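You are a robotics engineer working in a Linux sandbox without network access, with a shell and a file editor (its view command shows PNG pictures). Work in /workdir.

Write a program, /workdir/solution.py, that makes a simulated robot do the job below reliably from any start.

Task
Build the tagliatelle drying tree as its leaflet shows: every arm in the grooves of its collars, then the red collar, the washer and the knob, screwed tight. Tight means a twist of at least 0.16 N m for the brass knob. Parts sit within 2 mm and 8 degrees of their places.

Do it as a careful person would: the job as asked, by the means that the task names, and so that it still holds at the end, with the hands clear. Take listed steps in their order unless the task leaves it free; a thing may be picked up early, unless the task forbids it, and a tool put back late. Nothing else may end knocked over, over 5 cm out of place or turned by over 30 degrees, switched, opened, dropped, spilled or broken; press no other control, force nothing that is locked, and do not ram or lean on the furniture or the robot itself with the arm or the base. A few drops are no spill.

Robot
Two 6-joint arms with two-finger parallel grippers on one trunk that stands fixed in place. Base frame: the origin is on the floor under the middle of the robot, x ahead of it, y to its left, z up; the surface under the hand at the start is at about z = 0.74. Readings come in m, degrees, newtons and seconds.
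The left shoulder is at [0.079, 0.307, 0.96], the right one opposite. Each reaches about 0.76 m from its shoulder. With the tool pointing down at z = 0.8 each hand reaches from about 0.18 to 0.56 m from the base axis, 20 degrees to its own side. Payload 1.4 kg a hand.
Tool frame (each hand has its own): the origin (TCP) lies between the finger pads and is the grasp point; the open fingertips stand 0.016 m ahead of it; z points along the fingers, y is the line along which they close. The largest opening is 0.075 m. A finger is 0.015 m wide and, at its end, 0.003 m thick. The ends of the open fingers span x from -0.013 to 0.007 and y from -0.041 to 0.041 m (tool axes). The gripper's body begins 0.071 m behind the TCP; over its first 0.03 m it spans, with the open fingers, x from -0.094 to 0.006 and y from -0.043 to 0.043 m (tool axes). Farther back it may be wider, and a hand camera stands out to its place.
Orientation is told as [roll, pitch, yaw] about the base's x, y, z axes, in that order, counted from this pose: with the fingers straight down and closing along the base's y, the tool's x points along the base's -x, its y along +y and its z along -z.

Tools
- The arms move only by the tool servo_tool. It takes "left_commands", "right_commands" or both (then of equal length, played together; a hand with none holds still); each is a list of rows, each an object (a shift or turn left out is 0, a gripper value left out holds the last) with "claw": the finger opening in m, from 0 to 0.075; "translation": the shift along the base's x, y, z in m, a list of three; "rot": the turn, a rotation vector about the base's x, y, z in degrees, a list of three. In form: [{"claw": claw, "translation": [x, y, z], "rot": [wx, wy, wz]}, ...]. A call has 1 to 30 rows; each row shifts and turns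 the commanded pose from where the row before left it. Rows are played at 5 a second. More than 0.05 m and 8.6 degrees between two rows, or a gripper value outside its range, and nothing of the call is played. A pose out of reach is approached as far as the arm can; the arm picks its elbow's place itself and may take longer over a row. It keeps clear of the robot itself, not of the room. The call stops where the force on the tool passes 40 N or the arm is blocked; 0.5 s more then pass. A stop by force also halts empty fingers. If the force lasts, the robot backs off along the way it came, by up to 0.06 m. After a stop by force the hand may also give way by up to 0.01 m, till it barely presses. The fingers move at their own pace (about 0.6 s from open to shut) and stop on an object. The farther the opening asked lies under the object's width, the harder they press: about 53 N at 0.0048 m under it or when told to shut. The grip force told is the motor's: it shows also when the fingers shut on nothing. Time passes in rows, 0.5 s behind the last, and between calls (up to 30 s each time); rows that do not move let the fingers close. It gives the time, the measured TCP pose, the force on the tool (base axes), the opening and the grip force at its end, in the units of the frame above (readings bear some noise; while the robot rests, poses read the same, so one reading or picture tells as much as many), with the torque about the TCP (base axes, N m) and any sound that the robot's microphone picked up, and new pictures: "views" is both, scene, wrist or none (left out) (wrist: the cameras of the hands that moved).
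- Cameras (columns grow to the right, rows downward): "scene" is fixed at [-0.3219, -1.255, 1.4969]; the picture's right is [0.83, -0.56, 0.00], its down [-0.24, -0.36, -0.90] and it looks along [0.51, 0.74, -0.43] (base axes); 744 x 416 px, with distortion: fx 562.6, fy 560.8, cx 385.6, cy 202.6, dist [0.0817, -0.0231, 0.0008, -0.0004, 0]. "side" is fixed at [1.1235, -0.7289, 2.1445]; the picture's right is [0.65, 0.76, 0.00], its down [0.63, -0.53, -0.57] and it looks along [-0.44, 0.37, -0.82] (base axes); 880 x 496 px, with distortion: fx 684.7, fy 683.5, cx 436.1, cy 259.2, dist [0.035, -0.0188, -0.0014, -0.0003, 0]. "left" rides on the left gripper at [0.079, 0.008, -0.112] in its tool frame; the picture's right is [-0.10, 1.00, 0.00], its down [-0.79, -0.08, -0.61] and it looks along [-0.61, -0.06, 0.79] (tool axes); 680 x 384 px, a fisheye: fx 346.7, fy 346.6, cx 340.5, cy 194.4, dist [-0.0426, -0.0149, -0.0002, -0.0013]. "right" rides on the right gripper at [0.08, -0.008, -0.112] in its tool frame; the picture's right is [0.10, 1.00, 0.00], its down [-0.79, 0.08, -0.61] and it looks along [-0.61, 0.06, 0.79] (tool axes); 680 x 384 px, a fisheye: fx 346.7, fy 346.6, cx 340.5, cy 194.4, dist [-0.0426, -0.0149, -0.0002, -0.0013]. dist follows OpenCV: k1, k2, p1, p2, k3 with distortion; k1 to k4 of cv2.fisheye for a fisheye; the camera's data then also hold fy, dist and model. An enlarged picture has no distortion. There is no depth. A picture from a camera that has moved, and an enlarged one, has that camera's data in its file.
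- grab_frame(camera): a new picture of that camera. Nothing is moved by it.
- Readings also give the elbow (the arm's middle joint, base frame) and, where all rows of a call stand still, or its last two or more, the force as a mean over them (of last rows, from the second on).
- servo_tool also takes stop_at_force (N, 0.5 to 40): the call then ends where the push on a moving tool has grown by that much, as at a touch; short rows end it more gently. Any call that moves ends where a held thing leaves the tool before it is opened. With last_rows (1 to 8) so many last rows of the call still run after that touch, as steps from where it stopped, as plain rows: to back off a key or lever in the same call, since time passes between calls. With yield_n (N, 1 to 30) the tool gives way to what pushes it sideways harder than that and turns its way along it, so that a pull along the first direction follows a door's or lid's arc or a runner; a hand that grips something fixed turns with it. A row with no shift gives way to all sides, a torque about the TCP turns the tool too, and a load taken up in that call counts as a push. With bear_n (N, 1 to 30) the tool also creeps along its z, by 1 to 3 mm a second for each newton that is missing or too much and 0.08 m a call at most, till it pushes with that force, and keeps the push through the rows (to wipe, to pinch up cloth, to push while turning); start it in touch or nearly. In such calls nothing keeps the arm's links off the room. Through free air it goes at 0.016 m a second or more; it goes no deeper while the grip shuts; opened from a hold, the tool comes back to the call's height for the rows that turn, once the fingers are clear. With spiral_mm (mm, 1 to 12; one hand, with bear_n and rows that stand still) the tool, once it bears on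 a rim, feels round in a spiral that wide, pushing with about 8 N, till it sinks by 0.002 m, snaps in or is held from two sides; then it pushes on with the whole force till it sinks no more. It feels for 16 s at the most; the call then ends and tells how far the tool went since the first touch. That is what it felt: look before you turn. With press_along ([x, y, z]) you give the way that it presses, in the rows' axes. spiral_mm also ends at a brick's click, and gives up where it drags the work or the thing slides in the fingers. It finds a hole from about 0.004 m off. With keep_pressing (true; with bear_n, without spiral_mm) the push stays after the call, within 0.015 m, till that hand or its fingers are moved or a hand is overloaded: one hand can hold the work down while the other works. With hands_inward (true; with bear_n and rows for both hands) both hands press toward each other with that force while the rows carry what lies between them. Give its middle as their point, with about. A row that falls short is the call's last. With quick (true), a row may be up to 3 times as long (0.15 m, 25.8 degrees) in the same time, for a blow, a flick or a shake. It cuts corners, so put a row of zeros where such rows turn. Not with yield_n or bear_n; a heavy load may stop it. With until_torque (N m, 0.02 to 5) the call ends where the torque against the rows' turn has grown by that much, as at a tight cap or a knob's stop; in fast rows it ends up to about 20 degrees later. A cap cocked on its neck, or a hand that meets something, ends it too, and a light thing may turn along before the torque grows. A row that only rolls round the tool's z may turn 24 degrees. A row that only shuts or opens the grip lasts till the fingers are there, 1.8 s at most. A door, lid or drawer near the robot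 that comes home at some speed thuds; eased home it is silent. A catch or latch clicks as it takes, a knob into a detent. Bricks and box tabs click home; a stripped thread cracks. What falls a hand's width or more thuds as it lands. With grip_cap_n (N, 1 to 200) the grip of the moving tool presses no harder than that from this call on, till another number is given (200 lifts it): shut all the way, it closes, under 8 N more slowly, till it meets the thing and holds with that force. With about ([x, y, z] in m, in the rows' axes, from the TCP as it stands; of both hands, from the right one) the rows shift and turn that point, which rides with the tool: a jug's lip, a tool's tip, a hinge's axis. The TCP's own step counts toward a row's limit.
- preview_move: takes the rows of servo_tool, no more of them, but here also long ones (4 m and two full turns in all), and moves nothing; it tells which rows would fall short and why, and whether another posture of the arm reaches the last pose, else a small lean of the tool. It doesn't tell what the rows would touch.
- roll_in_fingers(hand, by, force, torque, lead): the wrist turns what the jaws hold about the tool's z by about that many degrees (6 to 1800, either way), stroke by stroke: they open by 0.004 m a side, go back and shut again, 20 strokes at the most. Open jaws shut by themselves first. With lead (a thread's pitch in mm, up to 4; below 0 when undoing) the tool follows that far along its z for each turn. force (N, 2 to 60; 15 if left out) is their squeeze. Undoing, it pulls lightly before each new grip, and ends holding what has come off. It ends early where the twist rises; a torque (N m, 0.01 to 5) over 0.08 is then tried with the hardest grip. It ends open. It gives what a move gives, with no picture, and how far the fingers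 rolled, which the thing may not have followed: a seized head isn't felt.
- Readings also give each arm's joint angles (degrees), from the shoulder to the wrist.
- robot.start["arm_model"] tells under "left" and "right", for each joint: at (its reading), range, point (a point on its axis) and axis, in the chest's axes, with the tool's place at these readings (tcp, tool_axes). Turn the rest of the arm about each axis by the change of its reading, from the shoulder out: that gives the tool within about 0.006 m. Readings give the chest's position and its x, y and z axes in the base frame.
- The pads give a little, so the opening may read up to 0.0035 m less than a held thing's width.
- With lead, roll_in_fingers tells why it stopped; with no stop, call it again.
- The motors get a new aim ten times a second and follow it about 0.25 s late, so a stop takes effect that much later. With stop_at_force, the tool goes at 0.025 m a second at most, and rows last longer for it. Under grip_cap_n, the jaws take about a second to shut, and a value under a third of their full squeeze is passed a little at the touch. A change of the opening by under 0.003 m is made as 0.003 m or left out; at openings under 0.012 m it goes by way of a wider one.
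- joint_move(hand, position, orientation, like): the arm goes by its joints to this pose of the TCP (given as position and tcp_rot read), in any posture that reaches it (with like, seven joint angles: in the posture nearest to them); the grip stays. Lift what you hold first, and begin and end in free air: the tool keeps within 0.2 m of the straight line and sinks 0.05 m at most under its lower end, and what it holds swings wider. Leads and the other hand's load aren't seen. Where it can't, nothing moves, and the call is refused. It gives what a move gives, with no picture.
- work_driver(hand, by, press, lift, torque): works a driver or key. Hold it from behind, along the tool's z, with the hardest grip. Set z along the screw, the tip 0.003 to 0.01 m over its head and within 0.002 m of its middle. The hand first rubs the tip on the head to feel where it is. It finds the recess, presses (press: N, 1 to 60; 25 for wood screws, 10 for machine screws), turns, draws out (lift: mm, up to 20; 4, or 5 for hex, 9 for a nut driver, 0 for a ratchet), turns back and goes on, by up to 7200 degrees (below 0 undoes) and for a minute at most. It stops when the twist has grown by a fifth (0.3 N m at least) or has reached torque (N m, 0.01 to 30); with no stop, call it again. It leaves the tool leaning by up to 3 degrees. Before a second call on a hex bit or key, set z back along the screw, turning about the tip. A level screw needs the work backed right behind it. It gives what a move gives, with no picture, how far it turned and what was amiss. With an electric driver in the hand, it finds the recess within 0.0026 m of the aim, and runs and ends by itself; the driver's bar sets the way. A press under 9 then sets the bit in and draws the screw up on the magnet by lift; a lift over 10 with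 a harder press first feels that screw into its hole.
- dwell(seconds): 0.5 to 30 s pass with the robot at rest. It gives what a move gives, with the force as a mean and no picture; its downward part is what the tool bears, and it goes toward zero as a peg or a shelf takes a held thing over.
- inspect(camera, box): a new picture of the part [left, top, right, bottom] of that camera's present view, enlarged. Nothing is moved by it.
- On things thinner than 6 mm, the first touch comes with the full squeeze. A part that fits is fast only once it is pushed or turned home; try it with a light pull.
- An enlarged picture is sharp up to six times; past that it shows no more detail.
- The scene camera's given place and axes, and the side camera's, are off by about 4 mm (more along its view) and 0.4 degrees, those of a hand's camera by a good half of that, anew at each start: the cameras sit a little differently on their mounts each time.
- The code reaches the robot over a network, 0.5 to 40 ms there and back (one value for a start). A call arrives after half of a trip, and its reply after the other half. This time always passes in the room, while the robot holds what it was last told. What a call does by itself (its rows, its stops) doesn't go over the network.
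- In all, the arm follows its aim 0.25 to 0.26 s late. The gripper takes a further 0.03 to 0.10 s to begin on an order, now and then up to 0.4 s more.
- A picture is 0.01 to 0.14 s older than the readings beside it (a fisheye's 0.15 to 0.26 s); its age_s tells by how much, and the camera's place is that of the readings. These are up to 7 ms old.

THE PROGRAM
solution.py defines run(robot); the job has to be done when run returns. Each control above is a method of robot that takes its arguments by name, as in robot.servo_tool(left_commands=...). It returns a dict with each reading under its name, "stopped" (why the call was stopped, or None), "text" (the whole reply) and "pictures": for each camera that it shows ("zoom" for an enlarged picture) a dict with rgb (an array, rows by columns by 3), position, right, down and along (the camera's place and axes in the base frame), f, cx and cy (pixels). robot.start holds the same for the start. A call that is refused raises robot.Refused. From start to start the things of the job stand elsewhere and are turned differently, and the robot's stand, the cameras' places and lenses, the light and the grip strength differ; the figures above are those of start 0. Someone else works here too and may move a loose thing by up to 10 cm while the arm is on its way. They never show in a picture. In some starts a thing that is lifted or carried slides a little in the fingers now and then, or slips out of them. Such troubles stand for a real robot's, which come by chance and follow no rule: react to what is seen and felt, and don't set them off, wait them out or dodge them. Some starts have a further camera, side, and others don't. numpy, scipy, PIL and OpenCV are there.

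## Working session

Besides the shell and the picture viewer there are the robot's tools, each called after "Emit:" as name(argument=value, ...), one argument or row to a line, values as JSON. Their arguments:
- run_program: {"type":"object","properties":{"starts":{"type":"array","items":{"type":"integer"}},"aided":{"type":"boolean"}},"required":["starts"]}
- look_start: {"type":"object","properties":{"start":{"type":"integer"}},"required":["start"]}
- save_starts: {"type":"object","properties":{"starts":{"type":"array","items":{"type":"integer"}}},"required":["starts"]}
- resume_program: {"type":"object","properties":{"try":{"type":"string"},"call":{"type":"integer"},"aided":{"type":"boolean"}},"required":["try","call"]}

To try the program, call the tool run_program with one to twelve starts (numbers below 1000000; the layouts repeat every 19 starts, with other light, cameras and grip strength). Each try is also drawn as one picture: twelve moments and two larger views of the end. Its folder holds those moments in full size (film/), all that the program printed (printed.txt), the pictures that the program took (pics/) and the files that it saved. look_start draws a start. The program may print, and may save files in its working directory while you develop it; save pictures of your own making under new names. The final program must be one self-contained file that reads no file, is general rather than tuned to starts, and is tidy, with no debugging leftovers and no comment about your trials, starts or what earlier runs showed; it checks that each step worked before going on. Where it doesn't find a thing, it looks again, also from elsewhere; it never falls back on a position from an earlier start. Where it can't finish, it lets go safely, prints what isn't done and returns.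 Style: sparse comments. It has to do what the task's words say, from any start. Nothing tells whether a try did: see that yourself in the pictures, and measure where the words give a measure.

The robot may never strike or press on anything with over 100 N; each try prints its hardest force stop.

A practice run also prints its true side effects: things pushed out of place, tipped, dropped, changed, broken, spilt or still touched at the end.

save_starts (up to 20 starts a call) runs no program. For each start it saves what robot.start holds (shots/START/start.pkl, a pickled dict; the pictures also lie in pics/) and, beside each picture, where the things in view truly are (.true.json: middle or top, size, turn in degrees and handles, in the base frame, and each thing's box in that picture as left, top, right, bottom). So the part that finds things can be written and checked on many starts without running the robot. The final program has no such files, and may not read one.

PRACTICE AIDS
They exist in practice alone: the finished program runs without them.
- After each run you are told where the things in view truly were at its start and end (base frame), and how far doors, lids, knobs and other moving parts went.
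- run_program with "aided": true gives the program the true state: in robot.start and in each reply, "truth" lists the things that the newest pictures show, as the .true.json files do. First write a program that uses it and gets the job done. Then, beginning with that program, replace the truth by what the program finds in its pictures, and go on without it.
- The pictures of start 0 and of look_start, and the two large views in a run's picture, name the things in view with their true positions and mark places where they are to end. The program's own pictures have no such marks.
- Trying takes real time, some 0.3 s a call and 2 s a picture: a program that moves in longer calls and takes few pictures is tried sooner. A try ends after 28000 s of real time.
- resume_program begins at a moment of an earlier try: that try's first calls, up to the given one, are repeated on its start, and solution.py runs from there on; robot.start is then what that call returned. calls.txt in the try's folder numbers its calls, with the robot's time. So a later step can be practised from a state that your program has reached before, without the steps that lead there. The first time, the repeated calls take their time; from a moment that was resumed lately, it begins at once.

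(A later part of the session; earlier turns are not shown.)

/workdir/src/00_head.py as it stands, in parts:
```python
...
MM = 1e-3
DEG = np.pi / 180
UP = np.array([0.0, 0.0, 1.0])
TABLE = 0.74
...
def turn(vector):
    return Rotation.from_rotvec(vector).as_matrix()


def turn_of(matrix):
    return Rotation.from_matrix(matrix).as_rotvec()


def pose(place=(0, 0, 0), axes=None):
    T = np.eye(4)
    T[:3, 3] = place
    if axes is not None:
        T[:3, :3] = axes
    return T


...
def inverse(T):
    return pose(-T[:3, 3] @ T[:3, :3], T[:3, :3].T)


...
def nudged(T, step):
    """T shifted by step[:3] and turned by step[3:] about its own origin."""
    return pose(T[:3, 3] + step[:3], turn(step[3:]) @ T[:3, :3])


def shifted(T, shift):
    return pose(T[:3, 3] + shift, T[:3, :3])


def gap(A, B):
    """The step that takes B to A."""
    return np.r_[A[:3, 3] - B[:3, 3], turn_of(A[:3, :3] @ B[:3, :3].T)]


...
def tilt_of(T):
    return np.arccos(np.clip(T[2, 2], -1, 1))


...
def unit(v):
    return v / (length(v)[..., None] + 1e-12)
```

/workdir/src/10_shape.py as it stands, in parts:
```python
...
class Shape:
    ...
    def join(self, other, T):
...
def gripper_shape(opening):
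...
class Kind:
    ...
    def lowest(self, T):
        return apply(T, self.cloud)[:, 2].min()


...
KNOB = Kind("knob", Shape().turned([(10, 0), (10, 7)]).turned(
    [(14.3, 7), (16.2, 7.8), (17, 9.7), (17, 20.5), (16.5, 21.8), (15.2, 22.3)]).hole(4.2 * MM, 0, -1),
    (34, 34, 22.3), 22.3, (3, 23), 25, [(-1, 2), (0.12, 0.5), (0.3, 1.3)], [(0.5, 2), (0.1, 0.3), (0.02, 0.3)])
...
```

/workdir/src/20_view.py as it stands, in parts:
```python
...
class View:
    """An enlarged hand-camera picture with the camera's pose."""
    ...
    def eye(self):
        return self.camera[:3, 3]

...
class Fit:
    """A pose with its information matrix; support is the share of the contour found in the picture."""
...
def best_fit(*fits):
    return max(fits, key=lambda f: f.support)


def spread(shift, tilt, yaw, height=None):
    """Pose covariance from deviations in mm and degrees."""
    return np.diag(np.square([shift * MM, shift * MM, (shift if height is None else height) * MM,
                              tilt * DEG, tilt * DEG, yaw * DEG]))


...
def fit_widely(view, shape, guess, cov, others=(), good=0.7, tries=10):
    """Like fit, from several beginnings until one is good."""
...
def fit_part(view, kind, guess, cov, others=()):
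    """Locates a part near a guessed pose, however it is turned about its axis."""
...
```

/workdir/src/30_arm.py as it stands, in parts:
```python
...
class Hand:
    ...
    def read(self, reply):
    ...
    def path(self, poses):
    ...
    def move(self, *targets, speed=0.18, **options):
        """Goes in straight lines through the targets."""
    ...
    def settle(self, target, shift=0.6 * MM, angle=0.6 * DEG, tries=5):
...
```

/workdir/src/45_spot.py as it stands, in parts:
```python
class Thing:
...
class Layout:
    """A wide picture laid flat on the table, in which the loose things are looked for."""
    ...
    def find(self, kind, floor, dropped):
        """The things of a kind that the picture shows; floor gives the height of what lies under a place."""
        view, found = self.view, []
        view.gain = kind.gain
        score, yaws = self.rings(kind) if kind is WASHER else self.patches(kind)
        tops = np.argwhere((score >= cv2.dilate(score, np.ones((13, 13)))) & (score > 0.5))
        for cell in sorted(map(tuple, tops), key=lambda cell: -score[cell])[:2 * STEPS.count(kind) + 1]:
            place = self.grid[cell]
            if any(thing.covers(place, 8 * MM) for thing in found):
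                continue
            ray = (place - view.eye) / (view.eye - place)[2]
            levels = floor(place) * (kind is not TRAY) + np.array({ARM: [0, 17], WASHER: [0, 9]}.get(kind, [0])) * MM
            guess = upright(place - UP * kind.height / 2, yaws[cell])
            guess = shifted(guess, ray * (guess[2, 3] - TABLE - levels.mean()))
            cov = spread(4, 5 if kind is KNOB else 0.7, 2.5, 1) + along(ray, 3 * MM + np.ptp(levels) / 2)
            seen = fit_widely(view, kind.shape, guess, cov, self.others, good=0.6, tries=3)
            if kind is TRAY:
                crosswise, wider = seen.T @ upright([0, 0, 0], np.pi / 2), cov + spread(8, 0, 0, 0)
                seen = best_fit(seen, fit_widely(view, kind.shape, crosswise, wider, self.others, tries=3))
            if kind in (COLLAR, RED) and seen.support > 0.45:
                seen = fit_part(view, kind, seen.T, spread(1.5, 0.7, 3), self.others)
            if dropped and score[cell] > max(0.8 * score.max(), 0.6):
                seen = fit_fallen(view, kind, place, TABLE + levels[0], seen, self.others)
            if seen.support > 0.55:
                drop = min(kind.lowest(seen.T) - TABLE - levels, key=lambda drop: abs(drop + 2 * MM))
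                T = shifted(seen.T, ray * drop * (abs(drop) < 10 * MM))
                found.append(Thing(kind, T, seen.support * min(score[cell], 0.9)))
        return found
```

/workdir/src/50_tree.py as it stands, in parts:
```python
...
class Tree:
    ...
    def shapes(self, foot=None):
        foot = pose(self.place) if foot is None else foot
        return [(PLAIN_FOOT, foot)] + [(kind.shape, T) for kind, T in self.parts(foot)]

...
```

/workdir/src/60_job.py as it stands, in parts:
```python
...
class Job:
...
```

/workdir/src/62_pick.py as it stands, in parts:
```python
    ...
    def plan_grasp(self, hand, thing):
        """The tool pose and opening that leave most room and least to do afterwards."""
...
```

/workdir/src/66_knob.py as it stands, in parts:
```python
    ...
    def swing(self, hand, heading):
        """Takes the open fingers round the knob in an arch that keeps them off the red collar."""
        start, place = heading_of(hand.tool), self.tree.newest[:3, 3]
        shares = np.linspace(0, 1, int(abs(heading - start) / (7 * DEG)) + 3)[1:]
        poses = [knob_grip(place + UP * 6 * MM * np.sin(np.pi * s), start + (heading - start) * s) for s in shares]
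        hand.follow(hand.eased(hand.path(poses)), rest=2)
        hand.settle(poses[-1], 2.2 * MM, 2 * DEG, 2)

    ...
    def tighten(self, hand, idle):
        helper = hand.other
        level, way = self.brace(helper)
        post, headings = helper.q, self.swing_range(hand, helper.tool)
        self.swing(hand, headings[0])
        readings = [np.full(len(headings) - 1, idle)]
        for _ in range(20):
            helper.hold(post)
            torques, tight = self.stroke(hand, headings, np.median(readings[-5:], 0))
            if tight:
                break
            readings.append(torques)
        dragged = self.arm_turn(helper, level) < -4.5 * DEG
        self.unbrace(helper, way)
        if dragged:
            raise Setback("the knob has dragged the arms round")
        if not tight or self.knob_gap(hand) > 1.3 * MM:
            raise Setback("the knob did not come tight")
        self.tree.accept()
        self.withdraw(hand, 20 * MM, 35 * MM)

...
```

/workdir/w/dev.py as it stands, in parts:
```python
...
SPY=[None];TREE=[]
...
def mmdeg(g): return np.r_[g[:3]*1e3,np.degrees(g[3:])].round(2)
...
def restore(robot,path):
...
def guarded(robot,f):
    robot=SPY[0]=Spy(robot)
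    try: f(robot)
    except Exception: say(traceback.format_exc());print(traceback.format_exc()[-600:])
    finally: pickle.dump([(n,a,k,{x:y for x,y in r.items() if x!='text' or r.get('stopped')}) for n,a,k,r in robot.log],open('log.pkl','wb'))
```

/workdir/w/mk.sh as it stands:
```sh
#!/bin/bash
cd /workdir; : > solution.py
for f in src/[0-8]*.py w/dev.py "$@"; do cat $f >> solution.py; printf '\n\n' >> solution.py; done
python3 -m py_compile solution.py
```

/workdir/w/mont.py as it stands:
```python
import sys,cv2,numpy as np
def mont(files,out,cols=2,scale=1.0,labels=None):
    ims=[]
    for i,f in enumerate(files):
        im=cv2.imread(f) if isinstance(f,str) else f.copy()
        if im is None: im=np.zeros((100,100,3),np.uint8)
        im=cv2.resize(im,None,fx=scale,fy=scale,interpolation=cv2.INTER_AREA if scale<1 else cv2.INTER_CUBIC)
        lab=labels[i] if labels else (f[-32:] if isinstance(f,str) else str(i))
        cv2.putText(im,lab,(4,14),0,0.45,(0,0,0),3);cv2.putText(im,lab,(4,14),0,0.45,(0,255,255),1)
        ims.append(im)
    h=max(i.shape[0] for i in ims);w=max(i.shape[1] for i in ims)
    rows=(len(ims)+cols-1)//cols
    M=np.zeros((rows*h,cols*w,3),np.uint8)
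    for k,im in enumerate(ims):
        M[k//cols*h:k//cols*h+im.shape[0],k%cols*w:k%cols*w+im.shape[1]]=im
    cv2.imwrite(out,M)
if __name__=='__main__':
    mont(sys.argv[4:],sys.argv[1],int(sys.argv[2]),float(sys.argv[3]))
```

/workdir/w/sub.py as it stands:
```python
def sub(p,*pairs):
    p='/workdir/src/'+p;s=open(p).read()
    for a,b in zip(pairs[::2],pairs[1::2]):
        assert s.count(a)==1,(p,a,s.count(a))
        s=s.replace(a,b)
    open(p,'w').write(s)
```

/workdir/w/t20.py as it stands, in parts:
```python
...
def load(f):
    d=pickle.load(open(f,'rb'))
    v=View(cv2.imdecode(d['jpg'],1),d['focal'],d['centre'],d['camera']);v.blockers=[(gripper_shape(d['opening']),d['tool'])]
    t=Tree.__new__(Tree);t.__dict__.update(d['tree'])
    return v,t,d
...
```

```bash
cd /workdir; cat > w/t41.py <<'E'
import sys,glob,json,os
src=''.join(open(f).read()+'\n\n' for f in sorted(glob.glob('/workdir/src/[0-8]*.py')))+open('/workdir/w/dev.py').read()
exec(src)
class S: n=0;last={'time_s':0};truth=None
SPY[0]=S()
def say(*a): print('     ',*a)
def snap(*a,**k): pass
def loadview(f):
    d=pickle.load(open(f,'rb'));rgb=cv2.imdecode(d['jpg'],1);v=View(rgb,d['focal'],d['centre'],d['camera']);v.blockers=[(gripper_shape(d['opening']),d['tool'])];return v,d
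E
cat > w/t42.py <<'E'
exec(open('/workdir/w/t41.py').read())
for run,cp,sv,cl in(('050_start146',531,533,535),('050_start165',514,516,518)):
    job=restore(None,f'runs/{run}/cp_{cp}.pkl')
    v,d=loadview(f'runs/{run}/views/{cl:04d}_close.pkl');T=d['poses'][0]
    print(run,'tilt',tilt_of(T)/DEG,T[:3,2],T[:3,3],[ (t['centre'],t['tilt']) for t in d['truth'] if 'knob' in t['name']])
    _,s=loadview(f'runs/{run}/views/{sv:04d}_survey.pkl');print('survey',[(p[:3,3],round(tilt_of(p)/DEG,1)) for p in s['poses']])
    job.things=[t for t in job.things if t.kind is not KNOB]
    ax=unit(np.cross(UP,T[:3,2]))
    for extra in(-4,-2,0,2,4,6):
      for dx in (-3,0,3):
        th=Thing(KNOB,nudged(T,np.r_[dx*MM,0,0,ax*extra*DEG]),.8);job.things.append(th);job.failed=[]
        print(f'tilt {tilt_of(th.T)/DEG:.1f} dx {dx}',end='')
        try: job.plan_grasp(job.right,th)
        except Setback as e: print('  ',e)
        job.things.remove(th)
E
python3 w/t42.py
```

```text
050_start146 tilt 14.751716345041771 [-0.25  0.    0.97] [ 0.39 -0.27  0.74] [([0.383, -0.272, 0.753], 15)]
survey [(array([ 0.51, -0.28,  0.74]), np.float64(0.5)), (array([ 0.38, -0.27,  0.74]), np.float64(8.5))]
tilt 10.8 dx -3      grasp [ 3.19 79.92 42.82 46.    1.51]
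tilt 10.8 dx 0      grasp [ 1.7  79.92 42.83 46.    4.  ]
tilt 10.8 dx 3      grasp [ 1.2  79.92 42.84 46.    5.24]
tilt 12.8 dx -3      grasp [ 3.77 79.89 42.98 44.    1.38]
tilt 12.8 dx 0      grasp [ 2.2  79.89 42.99 44.    4.05]
tilt 12.8 dx 3      grasp [ 1.66 79.89 43.   46.    3.24]
tilt 14.8 dx -3      grasp [ 5.27 90.19 36.54 44.    0.56]
tilt 14.8 dx 0      grasp [ 3.24 90.18 36.55 44.    3.08]
tilt 14.8 dx 3      grasp [ 2.2  79.85 43.16 44.    4.53]
tilt 16.8 dx -3   there is no way to the knob at [ 0.38 -0.27  0.74]
tilt 16.8 dx 0      grasp [ 4.47 90.24 36.35 44.    1.02]
tilt 16.8 dx 3      grasp [ 3.   90.24 36.36 44.    3.48]
tilt 18.8 dx -3   there is no way to the knob at [ 0.38 -0.27  0.74]
tilt 18.8 dx 0   there is no way to the knob at [ 0.39 -0.27  0.74]
tilt 18.8 dx 3      grasp [ 4.26 90.3  36.16 44.    1.37]
tilt 20.8 dx -3   there is no way to the knob at [ 0.38 -0.27  0.74]
tilt 20.8 dx 0   there is no way to the knob at [ 0.39 -0.27  0.74]
tilt 20.8 dx 3      grasp [ 7.6  90.36 35.96 44.   -0.73]
050_start165 tilt 14.977377539386035 [-0.26 -0.    0.97] [ 0.39 -0.27  0.74] [([0.383, -0.272, 0.753], 15)]
survey [(array([ 0.51, -0.28,  0.74]), np.float64(1.1)), (array([ 0.38, -0.27,  0.74]), np.float64(5.9))]
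tilt 11.0 dx -3      grasp [ 1.6  79.92 42.85 56.    2.5 ]
tilt 11.0 dx 0      grasp [ 0.7  79.92 42.86 56.    5.21]
tilt 11.0 dx 3      grasp [ 0.52 59.6  46.57 56.    4.78]
tilt 13.0 dx -3      grasp [ 1.76 79.89 43.   56.    2.23]
tilt 13.0 dx 0      grasp [ 0.7  79.89 43.02 56.    4.93]
tilt 13.0 dx 3      grasp [ 0.52 59.45 47.41 56.    4.32]
tilt 15.0 dx -3      grasp [ 2.05 79.85 43.16 56.    1.75]
tilt 15.0 dx 0      grasp [ 0.7  79.85 43.18 56.    4.42]
tilt 15.0 dx 3      grasp [ 0.61 69.52 45.79 56.    5.28]
tilt 17.0 dx -3      grasp [ 2.32 79.81 43.32 56.    1.29]
tilt 17.0 dx 0      grasp [ 0.74 79.8  43.34 56.    3.94]
tilt 17.0 dx 3      grasp [ 0.61 69.39 46.31 56.    4.78]
tilt 19.0 dx -3      grasp [ 2.75 79.76 43.48 56.    0.86]
tilt 19.0 dx 0      grasp [ 1.02 79.75 43.5  56.    3.47]
tilt 19.0 dx 3      grasp [ 0.61 69.23 46.83 56.    4.29]
tilt 21.0 dx -3      grasp [ 3.07 79.7  43.64 56.    0.68]
tilt 21.0 dx 0      grasp [ 1.14 79.7  43.66 56.    3.26]
tilt 21.0 dx 3      grasp [ 0.61 69.06 47.35 56.    4.23]
```

```bash
cd /workdir; cat > w/t43.py <<'E'
exec(open('/workdir/w/t41.py').read())
from PIL import Image
import time
def say(*a): pass
cases=[]
for f in ['048_start146/pics/573','048_start146/pics/589','048_start146/pics/615','049_start165/pics/594','049_start165/pics/611','049_start165/pics/627']:
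    j=json.load(open(f'runs/{f}_zoom.json'));rgb=np.array(Image.open(f'runs/{f}_zoom.png').convert('RGB'))
    cam=pose(j['position'],turn(turn_of(np.transpose([j['right'],j['down'],j['along']]))))
    v=View(rgb,j['f'],[j['cx'],j['cy']],cam);v.rgb=rgb
    ray=cam[:3,:3]@np.r_[(v.size/2-v.centre)/v.focal,1]
    c=v.eye+ray*(0.758-v.eye[2])/ray[2]
    best=Fit(None)
    for dz in (-12,0,12):
        g=pose(v.eye+ray*(0.758+dz*MM-v.eye[2])/ray[2]-UP*0.017+[-0.003,0,0],turn([0,-15*DEG,0]))
        best=best_fit(best,fit_widely(v,KNOB.shape,g,spread(5,6,3,6),good=.8,tries=8))
    z=best.T[2,3]
    c=v.eye+ray*(z+0.017-v.eye[2])/ray[2]
    g=pose(c-turn([0,7*DEG,0])@UP*0.017,turn([0,7*DEG,0]))
    s=fit_part(v,KNOB,g,spread(3,6,3,3))
    print(f,f'best {best.support:.2f} tilt {tilt_of(best.T)/DEG:.0f}',mmdeg(gap(best.T,g)),f'present {s.support:.2f}',mmdeg(gap(s.T,best.T)))
    cases.append((v,best.T,g))
pickle.dump([(v.rgb,v.focal,v.centre,v.camera,T,g) for v,T,g in cases],open('w/knobcases.pkl','wb'))
E
python3 w/t43.py
```

```text
048_start146/pics/573 best 0.85 tilt 17 [ -0.72  21.01  -0.13  -0.78 -23.94   0.99] present 0.39 [ -0.28 -19.44   7.59   1.29   8.84  -1.54]
048_start146/pics/589 best 0.76 tilt 17 [-10.81  21.16  -0.13  -2.13 -24.26   0.77] present 0.19 [ 13.73 -21.75   1.59  -0.91  15.34  -0.1 ]
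048_start146/pics/615 best 0.80 tilt 19 [  7.41  -1.29  -0.13   0.68 -26.06  -2.15] present 0.77 [-0.12  0.01 -0.   -0.99  0.34  2.24]
049_start165/pics/594 best 0.86 tilt 17 [ -0.99  21.63  -0.13  -0.73 -24.04   0.15] present 0.32 [ -0.85 -18.98   7.74   4.35  16.88   0.57]
049_start165/pics/611 best 0.87 tilt 18 [  2.76 -27.48  -0.13   0.95 -25.23  -1.12] present 0.34 [-2.56 21.08  7.12 -4.46 13.    0.55]
049_start165/pics/627 best 0.86 tilt 17 [ -1.96  18.4   -0.13  -0.91 -24.31   2.33] present 0.32 [ -0.32 -13.35   5.85   5.05  15.36  -1.69]
```

```bash
cd /workdir; python3 w/mont.py w/r1.png 3 0.6 runs/050_start146/dbg/0533_survey.jpg runs/050_start146/dbg/0535_close.jpg runs/050_start165/dbg/0518_close.jpg runs/048_start146/pics/571_zoom.png runs/048_start146/pics/573_zoom.png runs/049_start165/pics/611_zoom.png; cat runs/048_start146/pics/573_zoom.json; echo; ls runs/050_start146/pics | grep zoom.json | wc -l; python3 - <<'E'
import glob,json
d='runs/050_start146'
calls=[l.split() for l in open(d+'/calls.txt') if 'inspect' in l]
for f,c in zip(sorted(glob.glob(d+'/pics/*_zoom.json')),calls):
    if c[0] in('533','535','537'): print(c[0],open(f).read())
print(open('runs/048_start146/pics/571_zoom.json').read())
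E
```

```text
{"position": [0.3646, -0.4191, 0.8261], "right": [-0.9812, 0.1863, 0.0497], "down": [0.0932, 0.2325, 0.9681], "along": [0.1687, 0.9546, -0.2455], "f": 2037.5, "cx": 415.9, "cy": 809.5, "age_s": 0.185}
220
533 {"position": [0.276, -0.289, 0.9378], "right": [-0.1714, 0.9844, -0.0383], "down": [0.4648, 0.1151, 0.8778], "along": [0.8686, 0.1326, -0.4773], "f": 428.6, "cx": 341.1, "cy": 593.5, "age_s": 0.204}
535 {"position": [0.3589, -0.4207, 0.8476], "right": [-0.9817, 0.1893, -0.0192], "down": [0.0383, 0.2952, 0.9547], "along": [0.1864, 0.9365, -0.2971], "f": 2079.2, "cx": 320.4, "cy": 816.8, "age_s": 0.202}
537 {"position": [0.3896, -0.4323, 0.851], "right": [-0.9244, -0.1615, -0.3456], "down": [-0.3775, 0.2575, 0.8895], "along": [-0.0548, 0.9526, -0.2991], "f": 2162.0, "cx": 192.1, "cy": 805.4, "age_s": 0.21}
{"position": [0.2692, -0.288, 0.9357], "right": [-0.18, 0.9832, -0.0308], "down": [0.4678, 0.1131, 0.8766], "along": [0.8654, 0.1434, -0.4803], "f": 428.6, "cx": 341.1, "cy": 593.5, "age_s": 0.195}
```

View /workdir/w/r1.png

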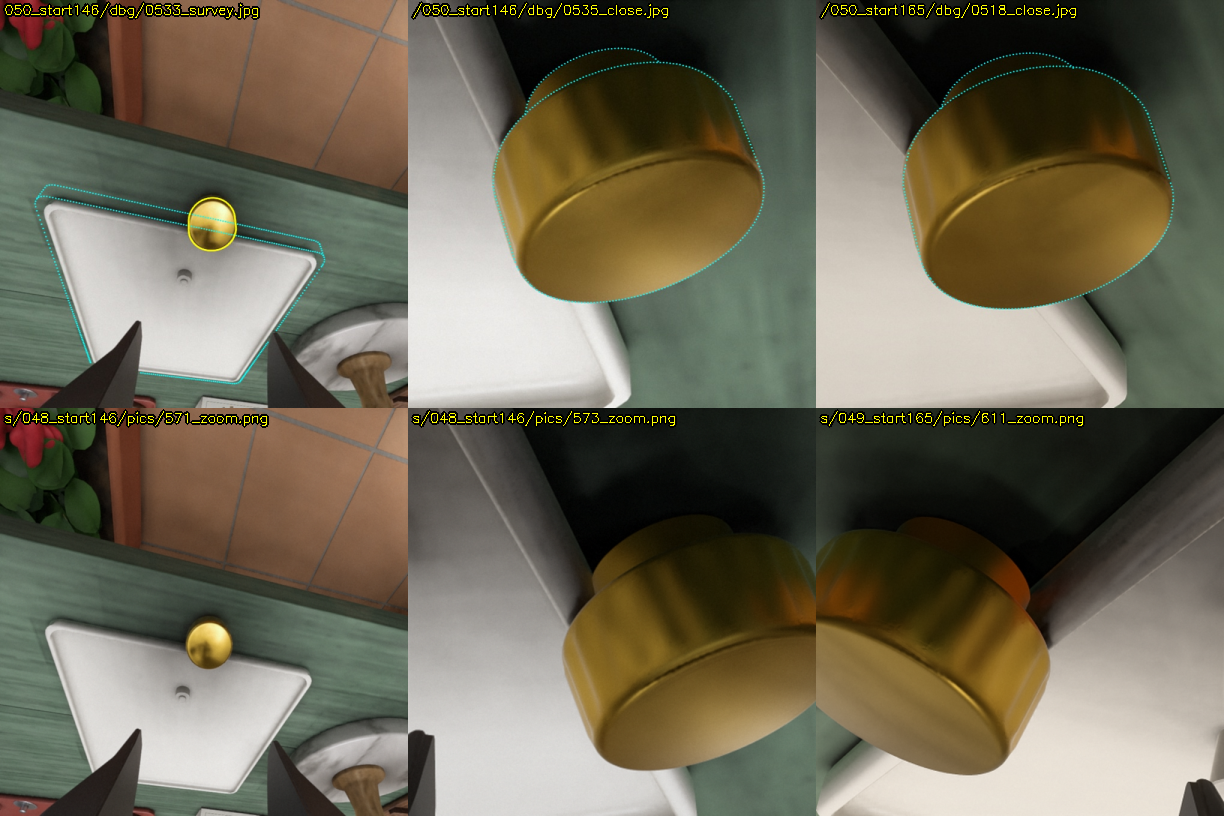

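```bash
cd /workdir; cat > w/t44.py <<'E'
exec(open('/workdir/w/t41.py').read())
from PIL import Image
def cam(j): return pose(j['position'],turn(turn_of(np.transpose([j['right'],j['down'],j['along']]))))
def devjson(d,n):
    calls=[l.split() for l in open(d+'/calls.txt') if 'inspect' in l]
    return next(json.load(open(f)) for f,c in zip(sorted(glob.glob(d+'/pics/*_zoom.json')),calls) if c[0]==str(n))
for run,cp,sv,fs in(('050_start146',531,533,['048_start146/pics/571','048_start146/pics/587','048_start146/pics/634']),('050_start165',514,516,['049_start165/pics/592','049_start165/pics/608','049_start165/pics/625'])):
    job=restore(None,f'runs/{run}/cp_{cp}.pkl')
    v0,d=loadview(f'runs/{run}/views/{sv:04d}_survey.pkl');j0=devjson('runs/'+run,sv)
    for f in fs:
        j=json.load(open(f'runs/{f}_zoom.json'));rgb=np.array(Image.open(f'runs/{f}_zoom.png').convert('RGB'))
        C=cam(j0);D=cam(j)
        c=pose(D[:3,3]+v0.camera[:3,3]-C[:3,3],D[:3,:3]@C[:3,:3].T@v0.camera[:3,:3])
        v=View(rgb,j['f'],[j['cx'],j['cy']],c);v.blockers=[(v0.blockers[0][0],c@inverse(v0.camera)@v0.blockers[0][1])]
        for t in Layout(v,job.tree.shapes()).find(KNOB,job.floor,False):
            print(f,(t.place*1e3).round(1),f'lowest {(KNOB.lowest(t.T)-TABLE)*1e3:.1f} tilt {tilt_of(t.T)/DEG:.0f} merit {t.merit:.2f}')
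E
python3 w/t44.py
```

```text
048_start146/pics/571 [ 388.8 -263.5  730.8] lowest -11.0 tilt 10 merit 0.73
048_start146/pics/587 [ 384.  -264.9  741.6] lowest 0.0 tilt 9 merit 0.76
048_start146/pics/634 [ 378.4 -267.   741.7] lowest 0.0 tilt 10 merit 0.69
049_start165/pics/592 [ 389.3 -264.9  729.8] lowest -11.8 tilt 9 merit 0.77
049_start165/pics/608 [ 390.1 -264.3  730.9] lowest -10.6 tilt 9 merit 0.78
049_start165/pics/625 [ 390.2 -264.8  731.1] lowest -10.5 tilt 9 merit 0.80
```

```bash
cd /workdir; python3 - <<'E'
import sys; sys.path.insert(0,'w')
from sub import sub
sub('45_spot.py', "ray * drop * (abs(drop) < 10 * MM)", "ray * drop * (drop < 10 * MM)")
sub('66_knob.py', "hand.settle(poses[-1], 2.2 * MM, 2 * DEG, 2)", "hand.settle(poses[-1], 2.2 * MM, 2 * DEG, 4)", "< -4.5 * DEG", "< -3 * DEG")
E
python3 w/t44.py; cat > w/x10.py <<'E'
_brace=Job.brace
def brace(self,hand):
    level,way=_brace(self,hand)
    if not getattr(self,'spoilt',False):
        self.spoilt=True
        hand.move(shifted(hand.tool,-way*11*MM),speed=0.02,rest=2)
    return level,way
Job.brace=brace
_unbrace=Job.unbrace
def unbrace(self,hand,way):
    t=SPY[0].truth or [];f=[x['yaw'] for x in t if 'marble' in x['name']]
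    up=sorted([x for x in t if 'arm' in x['name'] and 'tray' not in x['name'] or 'red' in x['name']],key=lambda x:x['centre'][2])
    if f: say('ANGLES foot',f[0],[round((x['yaw']-f[0]-30*min(5,round((x['centre'][2]-.862)/.0238))+90)%180-90) for x in up])
    _unbrace(self,hand,way)
Job.unbrace=unbrace
def run(robot): guarded(robot,_run)
E
w/mk.sh w/x10.py
```

```text
048_start146/pics/571 [ 382.  -264.8  741.8] lowest 0.0 tilt 10 merit 0.73
048_start146/pics/587 [ 384.  -264.9  741.6] lowest 0.0 tilt 9 merit 0.76
048_start146/pics/634 [ 378.4 -267.   741.7] lowest 0.0 tilt 10 merit 0.69
049_start165/pics/592 [ 381.4 -266.2  741.6] lowest 0.0 tilt 9 merit 0.77
049_start165/pics/608 [ 383.  -265.   741.5] lowest 0.0 tilt 9 merit 0.78
049_start165/pics/625 [ 383.2 -265.5  741.5] lowest 0.0 tilt 9 merit 0.80
```

Emit:
run_program(
  starts=[184,203,166,167,170,171,175,181],
  aided=true,
)

```text
start 184: the program ran to its end; ended at 1739 s after 843 calls; force stops 0; side effects: none; picture: runs/051_start184/film.png
truly, at the start (base frame, m): marble tree foot middle [0.55, -0.03, 0.876], turned -87.0 degrees; drying arm middle [0.537, 0.369, 0.761], turned 2.0 degrees; drying arm middle [0.538, 0.321, 0.761], turned 2.0 degrees; drying arm middle [0.539, 0.273, 0.761], turned 2.0 degrees; drying arm middle [0.541, 0.225, 0.761], turned 2.0 degrees; drying arm middle [0.542, 0.177, 0.761], turned 2.0 degrees; drying arm middle [0.544, 0.129, 0.761], turned 2.0 degrees; grooved collar middle [0.692, -0.384, 0.751], turned 103.0 degrees; grooved collar middle [0.704, -0.286, 0.751], turned -16.0 degrees; grooved collar middle [0.423, -0.202, 0.756], turned -35.0 degrees; grooved collar middle [0.5, -0.223, 0.756], turned -58.0 degrees; grooved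 collar middle [0.504, -0.327, 0.756], turned -113.0 degrees; red top collar middle [0.609, -0.205, 0.752], turned 40.0 degrees; wide washer middle [0.443, -0.285, 0.755], turned -90.0 degrees; brass knob middle [0.383, -0.272, 0.753], turned -23.0 degrees; collar tray middle [0.515, -0.285, 0.748], turned -90.0 degrees
truly, at the end (base frame, m): marble tree foot middle [0.514, -0.049, 0.876], turned -88.0 degrees; drying arm middle [0.514, -0.049, 0.981], turned 62.0 degrees; drying arm middle [0.514, -0.049, 0.957], turned 30.0 degrees; drying arm middle [0.514, -0.049, 0.933], turned 1.0 degrees; drying arm middle [0.514, -0.05, 0.91], turned -30.0 degrees; drying arm middle [0.514, -0.05, 0.886], turned -59.0 degrees; drying arm middle [0.514, -0.049, 0.862], turned -88.0 degrees; grooved collar middle [0.514, -0.049, 0.969], turned -134.0 degrees; grooved collar middle [0.514, -0.049, 0.945], turned 15.0 degrees; grooved collar middle [0.514, -0.05, 0.898], turned -45.0 degrees; grooved collar middle [0.514, -0.049, 0.874], turned -74.0 degrees; grooved collar middle [0.514, -0.049, 0.922], turned -15.0 degrees; red top collar middle [0.514, -0.049, 0.99], turned 60.0 degrees; wide washer middle [0.514, -0.049, 0.998], turned -80.0 degrees; brass knob middle [0.514, -0.049, 1.01], turned 39.0 degrees; collar tray middle [0.516, -0.285, 0.748], turned -90.0 degrees
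The tree is built; its knob took a twist of 0.38 N m.

start 203: the program ran to its end; ended at 1738 s after 863 calls; force stops 0; side effects: none; picture: runs/051_start203/film.png
truly, at the start (base frame, m): marble tree foot middle [0.55, -0.03, 0.876], turned -87.0 degrees; drying arm middle [0.537, 0.369, 0.761], turned 2.0 degrees; drying arm middle [0.538, 0.321, 0.761], turned 2.0 degrees; drying arm middle [0.539, 0.273, 0.761], turned 2.0 degrees; drying arm middle [0.541, 0.225, 0.761], turned 2.0 degrees; drying arm middle [0.542, 0.177, 0.761], turned 2.0 degrees; drying arm middle [0.544, 0.129, 0.761], turned 2.0 degrees; grooved collar middle [0.692, -0.384, 0.751], turned 103.0 degrees; grooved collar middle [0.704, -0.286, 0.751], turned -16.0 degrees; grooved collar middle [0.423, -0.202, 0.756], turned -35.0 degrees; grooved collar middle [0.5, -0.223, 0.756], turned -58.0 degrees; grooved collar middle [0.504, -0.327, 0.756], turned -113.0 degrees; red top collar middle [0.609, -0.205, 0.752], turned 40.0 degrees; wide washer middle [0.443, -0.285, 0.755], turned -90.0 degrees; brass knob middle [0.383, -0.272, 0.753], turned -23.0 degrees; collar tray middle [0.515, -0.285, 0.748], turned -90.0 degrees
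truly, at the end (base frame, m): marble tree foot middle [0.514, -0.049, 0.876], turned -87.0 degrees; drying arm middle [0.514, -0.049, 0.981], turned 65.0 degrees; drying arm middle [0.514, -0.049, 0.957], turned 35.0 degrees; drying arm middle [0.514, -0.049, 0.909], turned -25.0 degrees; drying arm middle [0.514, -0.049, 0.933], turned 4.0 degrees; drying arm middle [0.514, -0.049, 0.886], turned -56.0 degrees; drying arm middle [0.514, -0.049, 0.862], turned -86.0 degrees; grooved collar middle [0.514, -0.049, 0.969], turned -130.0 degrees; grooved collar middle [0.514, -0.049, 0.945], turned 19.0 degrees; grooved collar middle [0.514, -0.049, 0.898], turned -41.0 degrees; grooved collar middle [0.514, -0.049, 0.874], turned -71.0 degrees; grooved collar middle [0.514, -0.049, 0.921], turned -12.0 degrees; red top collar middle [0.514, -0.049, 0.99], turned 64.0 degrees; wide washer middle [0.514, -0.049, 0.998], turned -71.0 degrees; brass knob middle [0.514, -0.049, 1.01], turned 45.0 degrees; collar tray middle [0.517, -0.286, 0.748], turned -90.0 degrees
The tree is built; its knob took a twist of 0.34 N m.

start 166: the program ran to its end; ended at 1549 s after 768 calls; force stops 0; side effects: none; picture: runs/051_start166/film.png
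truly, at the start (base frame, m): marble tree foot middle [0.515, 0.04, 0.876], turned -95.0 degrees; drying arm middle [0.49, 0.42, 0.761], turned 0.0 degrees; drying arm middle [0.49, 0.372, 0.761], turned 0.0 degrees; drying arm middle [0.49, 0.324, 0.761], turned 0.0 degrees; drying arm middle [0.49, 0.276, 0.761], turned 0.0 degrees; drying arm middle [0.49, 0.228, 0.761], turned 0.0 degrees; drying arm middle [0.49, 0.18, 0.761], turned 0.0 degrees; grooved collar middle [0.531, -0.386, 0.751], turned -46.0 degrees; grooved collar middle [0.62, -0.273, 0.751], turned 114.0 degrees; grooved collar middle [0.449, -0.152, 0.756], turned 149.0 degrees; grooved collar middle [0.465, -0.235, 0.756], turned -15.0 degrees; grooved collar middle [0.412, -0.31, 0.756], turned 77.0 degrees; red top collar middle [0.556, -0.164, 0.752], turned -130.0 degrees; wide washer middle [0.393, -0.235, 0.755], turned -90.0 degrees; brass knob middle [0.333, -0.231, 0.754], turned 97.0 degrees; collar tray middle [0.465, -0.235, 0.748], turned -90.0 degrees
truly, at the end (base frame, m): marble tree foot middle [0.478, 0.012, 0.876], turned -97.0 degrees; drying arm middle [0.479, 0.012, 0.982], turned 55.0 degrees; drying arm middle [0.479, 0.012, 0.958], turned 23.0 degrees; drying arm middle [0.479, 0.012, 0.934], turned -7.0 degrees; drying arm middle [0.478, 0.011, 0.886], turned -67.0 degrees; drying arm middle [0.479, 0.012, 0.91], turned -37.0 degrees; drying arm middle [0.478, 0.012, 0.862], turned -96.0 degrees; grooved collar middle [0.478, 0.012, 0.946], turned 8.0 degrees; grooved collar middle [0.478, 0.012, 0.97], turned -141.0 degrees; grooved collar middle [0.478, 0.011, 0.874], turned 99.0 degrees; grooved collar middle [0.478, 0.012, 0.898], turned -52.0 degrees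; grooved collar middle [0.478, 0.012, 0.922], turned 157.0 degrees; red top collar middle [0.478, 0.012, 0.99], turned -125.0 degrees; wide washer middle [0.478, 0.012, 0.998], turned -64.0 degrees; brass knob middle [0.478, 0.012, 1.011], turned -38.0 degrees; drying arm tray middle [0.49, 0.3, 0.748], turned -90.0 degrees
The tree is built; its knob took a twist of 0.31 N m.

start 167: the program ran to its end; ended at 1590 s after 797 calls; force stops 0; side effects: none; picture: runs/051_start167/film.png
truly, at the start (base frame, m): marble tree foot middle [0.556, 0.082, 0.876], turned -177.0 degrees; drying arm middle [0.464, 0.469, 0.761], turned 0.0 degrees; drying arm middle [0.464, 0.421, 0.761], turned 0.0 degrees; drying arm middle [0.464, 0.373, 0.761], turned 0.0 degrees; drying arm middle [0.464, 0.325, 0.761], turned 0.0 degrees; drying arm middle [0.464, 0.277, 0.761], turned 0.0 degrees; drying arm middle [0.464, 0.229, 0.761], turned 0.0 degrees; grooved collar middle [0.659, -0.209, 0.751], turned 108.0 degrees; grooved collar middle [0.531, -0.211, 0.756], turned 166.0 degrees; grooved collar middle [0.449, -0.14, 0.756], turned -112.0 degrees; grooved collar middle [0.447, -0.208, 0.756], turned -17.0 degrees; grooved collar middle [0.444, -0.276, 0.756], turned -62.0 degrees; red top collar middle [0.521, -0.143, 0.752], turned -72.0 degrees; wide washer middle [0.375, -0.205, 0.755], turned -92.0 degrees; brass knob middle [0.342, -0.252, 0.756], turned 76.0 degrees; drying arm tray middle [0.464, 0.349, 0.748], turned -90.0 degrees
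truly, at the end (base frame, m): marble tree foot middle [0.48, 0.02, 0.876], turned -176.0 degrees; drying arm middle [0.48, 0.019, 0.981], turned -25.0 degrees; drying arm middle [0.48, 0.019, 0.957], turned -53.0 degrees; drying arm middle [0.48, 0.019, 0.933], turned -85.0 degrees; drying arm middle [0.481, 0.02, 0.91], turned 63.0 degrees; drying arm middle [0.48, 0.02, 0.886], turned 35.0 degrees; drying arm middle [0.481, 0.02, 0.862], turned 4.0 degrees; grooved collar middle [0.48, 0.019, 0.969], turned 142.0 degrees; grooved collar middle [0.48, 0.019, 0.921], turned -101.0 degrees; grooved collar middle [0.48, 0.02, 0.874], turned -160.0 degrees; grooved collar middle [0.481, 0.02, 0.898], turned 48.0 degrees; grooved collar middle [0.48, 0.02, 0.945], turned -69.0 degrees; red top collar middle [0.48, 0.019, 0.99], turned -26.0 degrees; wide washer middle [0.48, 0.019, 0.998], turned -82.0 degrees; brass knob middle [0.48, 0.02, 1.01], turned -168.0 degrees; drying arm tray middle [0.464, 0.349, 0.748], turned -90.0 degrees
The tree is built; its knob took a twist of 0.49 N m.

start 170: the program ran to its end; ended at 1715 s after 854 calls; force stops 0; side effects: none; picture: runs/051_start170/film.png
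truly, at the start (base frame, m): marble tree foot middle [0.547, -0.046, 0.876], turned 26.0 degrees; drying arm middle [0.531, 0.374, 0.761], turned -1.0 degrees; drying arm middle [0.53, 0.326, 0.761], turned -1.0 degrees; drying arm middle [0.529, 0.278, 0.761], turned -1.0 degrees; drying arm middle [0.529, 0.23, 0.761], turned -1.0 degrees; drying arm middle [0.528, 0.182, 0.761], turned -1.0 degrees; drying arm middle [0.527, 0.134, 0.761], turned -1.0 degrees; grooved collar middle [0.584, -0.438, 0.751], turned -105.0 degrees; grooved collar middle [0.703, -0.325, 0.751], turned -179.0 degrees; grooved collar middle [0.515, -0.217, 0.756], turned -110.0 degrees; grooved collar middle [0.515, -0.285, 0.756], turned -15.0 degrees; grooved collar middle [0.502, -0.367, 0.756], turned -132.0 degrees; red top collar middle [0.587, -0.217, 0.752], turned -70.0 degrees; wide washer middle [0.443, -0.285, 0.755], turned -90.0 degrees; brass knob middle [0.409, -0.367, 0.756], turned 158.0 degrees; collar tray middle [0.515, -0.285, 0.748], turned -90.0 degrees
truly, at the end (base frame, m): marble tree foot middle [0.512, -0.048, 0.876], turned 24.0 degrees; drying arm middle [0.512, -0.048, 0.981], turned -4.0 degrees; drying arm middle [0.512, -0.049, 0.957], turned -31.0 degrees; drying arm middle [0.512, -0.049, 0.933], turned -64.0 degrees; drying arm middle [0.512, -0.048, 0.91], turned 84.0 degrees; drying arm middle [0.512, -0.048, 0.886], turned 55.0 degrees; drying arm middle [0.512, -0.048, 0.862], turned 25.0 degrees; grooved collar middle [0.512, -0.048, 0.969], turned -17.0 degrees; grooved collar middle [0.511, -0.048, 0.945], turned 132.0 degrees; grooved collar middle [0.512, -0.048, 0.874], turned -140.0 degrees; grooved collar middle [0.512, -0.048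, 0.898], turned 69.0 degrees; grooved collar middle [0.512, -0.048, 0.921], turned -80.0 degrees; red top collar middle [0.512, -0.048, 0.99], turned 174.0 degrees; wide washer middle [0.512, -0.049, 0.998], turned -75.0 degrees; brass knob middle [0.512, -0.048, 1.01], turned -114.0 degrees; collar tray middle [0.514, -0.286, 0.748], turned -90.0 degrees
The tree is built; its knob took a twist of 0.44 N m.

start 171: the program ran to its end; ended at 1652 s after 832 calls; force stops 0; side effects: none; picture: runs/051_start171/film.png
truly, at the start (base frame, m): marble tree foot middle [0.503, -0.122, 0.876], turned 166.0 degrees; drying arm middle [0.433, 0.272, 0.761], turned 1.0 degrees; drying arm middle [0.434, 0.224, 0.761], turned 1.0 degrees; drying arm middle [0.436, 0.176, 0.761], turned 1.0 degrees; drying arm middle [0.437, 0.128, 0.761], turned 1.0 degrees; drying arm middle [0.438, 0.08, 0.761], turned 1.0 degrees; drying arm middle [0.439, 0.032, 0.761], turned 1.0 degrees; grooved collar middle [0.436, -0.557, 0.751], turned 37.0 degrees; grooved collar middle [0.613, -0.492, 0.751], turned -81.0 degrees; grooved collar middle [0.394, -0.301, 0.756], turned -133.0 degrees; grooved collar middle [0.414, -0.429, 0.756], turned -145.0 degrees; grooved collar middle [0.323, -0.329, 0.756], turned -106.0 degrees; red top collar middle [0.487, -0.317, 0.752], turned -70.0 degrees; wide washer middle [0.343, -0.385, 0.755], turned -90.0 degrees; brass knob middle [0.351, -0.465, 0.756], turned 100.0 degrees; collar tray middle [0.415, -0.385, 0.748], turned -90.0 degrees
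truly, at the end (base frame, m): marble tree foot middle [0.451, -0.122, 0.876], turned 159.0 degrees; drying arm middle [0.451, -0.122, 0.981], turned -51.0 degrees; drying arm middle [0.451, -0.123, 0.957], turned -78.0 degrees; drying arm middle [0.451, -0.122, 0.933], turned 69.0 degrees; drying arm middle [0.451, -0.122, 0.862], turned -22.0 degrees; drying arm middle [0.451, -0.121, 0.91], turned 38.0 degrees; drying arm middle [0.451, -0.122, 0.886], turned 9.0 degrees; grooved collar middle [0.451, -0.122, 0.945], turned 86.0 degrees; grooved collar middle [0.451, -0.122, 0.969], turned -64.0 degrees; grooved collar middle [0.451, -0.122, 0.874], turned -6.0 degrees; grooved collar middle [0.451, -0.121, 0.921], turned -127.0 degrees; grooved collar middle [0.451, -0.121, 0.898], turned -157.0 degrees; red top collar middle [0.451, -0.122, 0.99], turned -53.0 degrees; wide washer middle [0.451, -0.122, 0.998], turned -53.0 degrees; brass knob middle [0.451, -0.122, 1.01], turned -59.0 degrees; collar tray middle [0.415, -0.385, 0.748], turned -90.0 degrees
The tree is built; its knob took a twist of 0.40 N m.

start 175: the program ran to its end; ended at 1656 s after 833 calls; force stops 0; side effects: none; picture: runs/051_start175/film.png
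truly, at the start (base frame, m): marble tree foot middle [0.512, -0.004, 0.876], turned -178.0 degrees; drying arm middle [0.552, 0.421, 0.761], turned 1.0 degrees; drying arm middle [0.554, 0.373, 0.761], turned 1.0 degrees; drying arm middle [0.555, 0.325, 0.761], turned 1.0 degrees; drying arm middle [0.556, 0.278, 0.761], turned 1.0 degrees; drying arm middle [0.557, 0.23, 0.761], turned 1.0 degrees; drying arm middle [0.558, 0.182, 0.761], turned 1.0 degrees; grooved collar middle [0.692, -0.23, 0.751], turned 116.0 degrees; grooved collar middle [0.69, -0.358, 0.751], turned -165.0 degrees; grooved collar middle [0.572, -0.209, 0.756], turned 179.0 degrees; grooved collar middle [0.501, -0.265, 0.756], turned -10.0 degrees; grooved collar middle [0.507, -0.333, 0.756], turned -55.0 degrees; red top collar middle [0.416, -0.211, 0.752], turned 129.0 degrees; wide washer middle [0.429, -0.272, 0.755], turned -85.0 degrees; brass knob middle [0.407, -0.326, 0.756], turned 93.0 degrees; collar tray middle [0.501, -0.265, 0.748], turned -85.0 degrees
truly, at the end (base frame, m): marble tree foot middle [0.495, -0.016, 0.876], turned -179.0 degrees; drying arm middle [0.494, -0.016, 0.981], turned -31.0 degrees; drying arm middle [0.494, -0.016, 0.957], turned -58.0 degrees; drying arm middle [0.494, -0.016, 0.933], turned -90.0 degrees; drying arm middle [0.495, -0.015, 0.91], turned 58.0 degrees; drying arm middle [0.494, -0.016, 0.886], turned 30.0 degrees; drying arm middle [0.495, -0.016, 0.862], turned 1.0 degrees; grooved collar middle [0.494, -0.016, 0.898], turned -136.0 degrees; grooved collar middle [0.494, -0.016, 0.969], turned -44.0 degrees; grooved collar middle [0.495, -0.016, 0.874], turned -166.0 degrees; grooved collar middle [0.494, -0.015,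 0.945], turned -74.0 degrees; grooved collar middle [0.494, -0.015, 0.922], turned -106.0 degrees; red top collar middle [0.494, -0.016, 0.99], turned 147.0 degrees; wide washer middle [0.494, -0.015, 0.998], turned -81.0 degrees; brass knob middle [0.495, -0.016, 1.01], turned -167.0 degrees; collar tray middle [0.501, -0.266, 0.748], turned -85.0 degrees
The tree is built; its knob took a twist of 0.42 N m.

start 181: the program ran to its end; ended at 1660 s after 841 calls; force stops 0; side effects: none; picture: runs/051_start181/film.png
truly, at the start (base frame, m): marble tree foot middle [0.48, -0.012, 0.876], turned -96.0 degrees; drying arm middle [0.469, 0.373, 0.761], turned -1.0 degrees; drying arm middle [0.468, 0.325, 0.761], turned -1.0 degrees; drying arm middle [0.467, 0.277, 0.761], turned -1.0 degrees; drying arm middle [0.466, 0.229, 0.761], turned -1.0 degrees; drying arm middle [0.465, 0.181, 0.761], turned -1.0 degrees; drying arm middle [0.464, 0.133, 0.761], turned -1.0 degrees; grooved collar middle [0.618, -0.327, 0.751], turned -9.0 degrees; grooved collar middle [0.526, -0.366, 0.756], turned -42.0 degrees; grooved collar middle [0.459, -0.228, 0.756], turned -112.0 degrees; grooved collar middle [0.457, -0.295, 0.756], turned -17.0 degrees; grooved collar middle [0.454, -0.363, 0.756], turned -62.0 degrees; red top collar middle [0.535, -0.214, 0.752], turned 45.0 degrees; wide washer middle [0.385, -0.293, 0.755], turned -92.0 degrees; brass knob middle [0.388, -0.234, 0.756], turned 97.0 degrees; collar tray middle [0.457, -0.295, 0.748], turned -92.0 degrees
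truly, at the end (base frame, m): marble tree foot middle [0.48, -0.012, 0.876], turned -96.0 degrees; drying arm middle [0.48, -0.012, 0.981], turned 53.0 degrees; drying arm middle [0.481, -0.012, 0.957], turned 22.0 degrees; drying arm middle [0.481, -0.012, 0.933], turned -9.0 degrees; drying arm middle [0.481, -0.012, 0.91], turned -38.0 degrees; drying arm middle [0.481, -0.012, 0.886], turned -66.0 degrees; drying arm middle [0.48, -0.012, 0.862], turned -96.0 degrees; grooved collar middle [0.48, -0.012, 0.921], turned -23.0 degrees; grooved collar middle [0.48, -0.012, 0.969], turned 37.0 degrees; grooved collar middle [0.48, -0.011, 0.874], turned -81.0 degrees; grooved collar middle [0.481, -0.012, 0.898], turned -51.0 degrees; grooved collar middle [0.48, -0.012, 0.945], turned 7.0 degrees; red top collar middle [0.48, -0.012, 0.99], turned 52.0 degrees; wide washer middle [0.48, -0.012, 0.998], turned -68.0 degrees; brass knob middle [0.48, -0.012, 1.01], turned -148.0 degrees; collar tray middle [0.456, -0.295, 0.748], turned -92.0 degrees
The tree is built; its knob took a twist of 0.43 N m.
```

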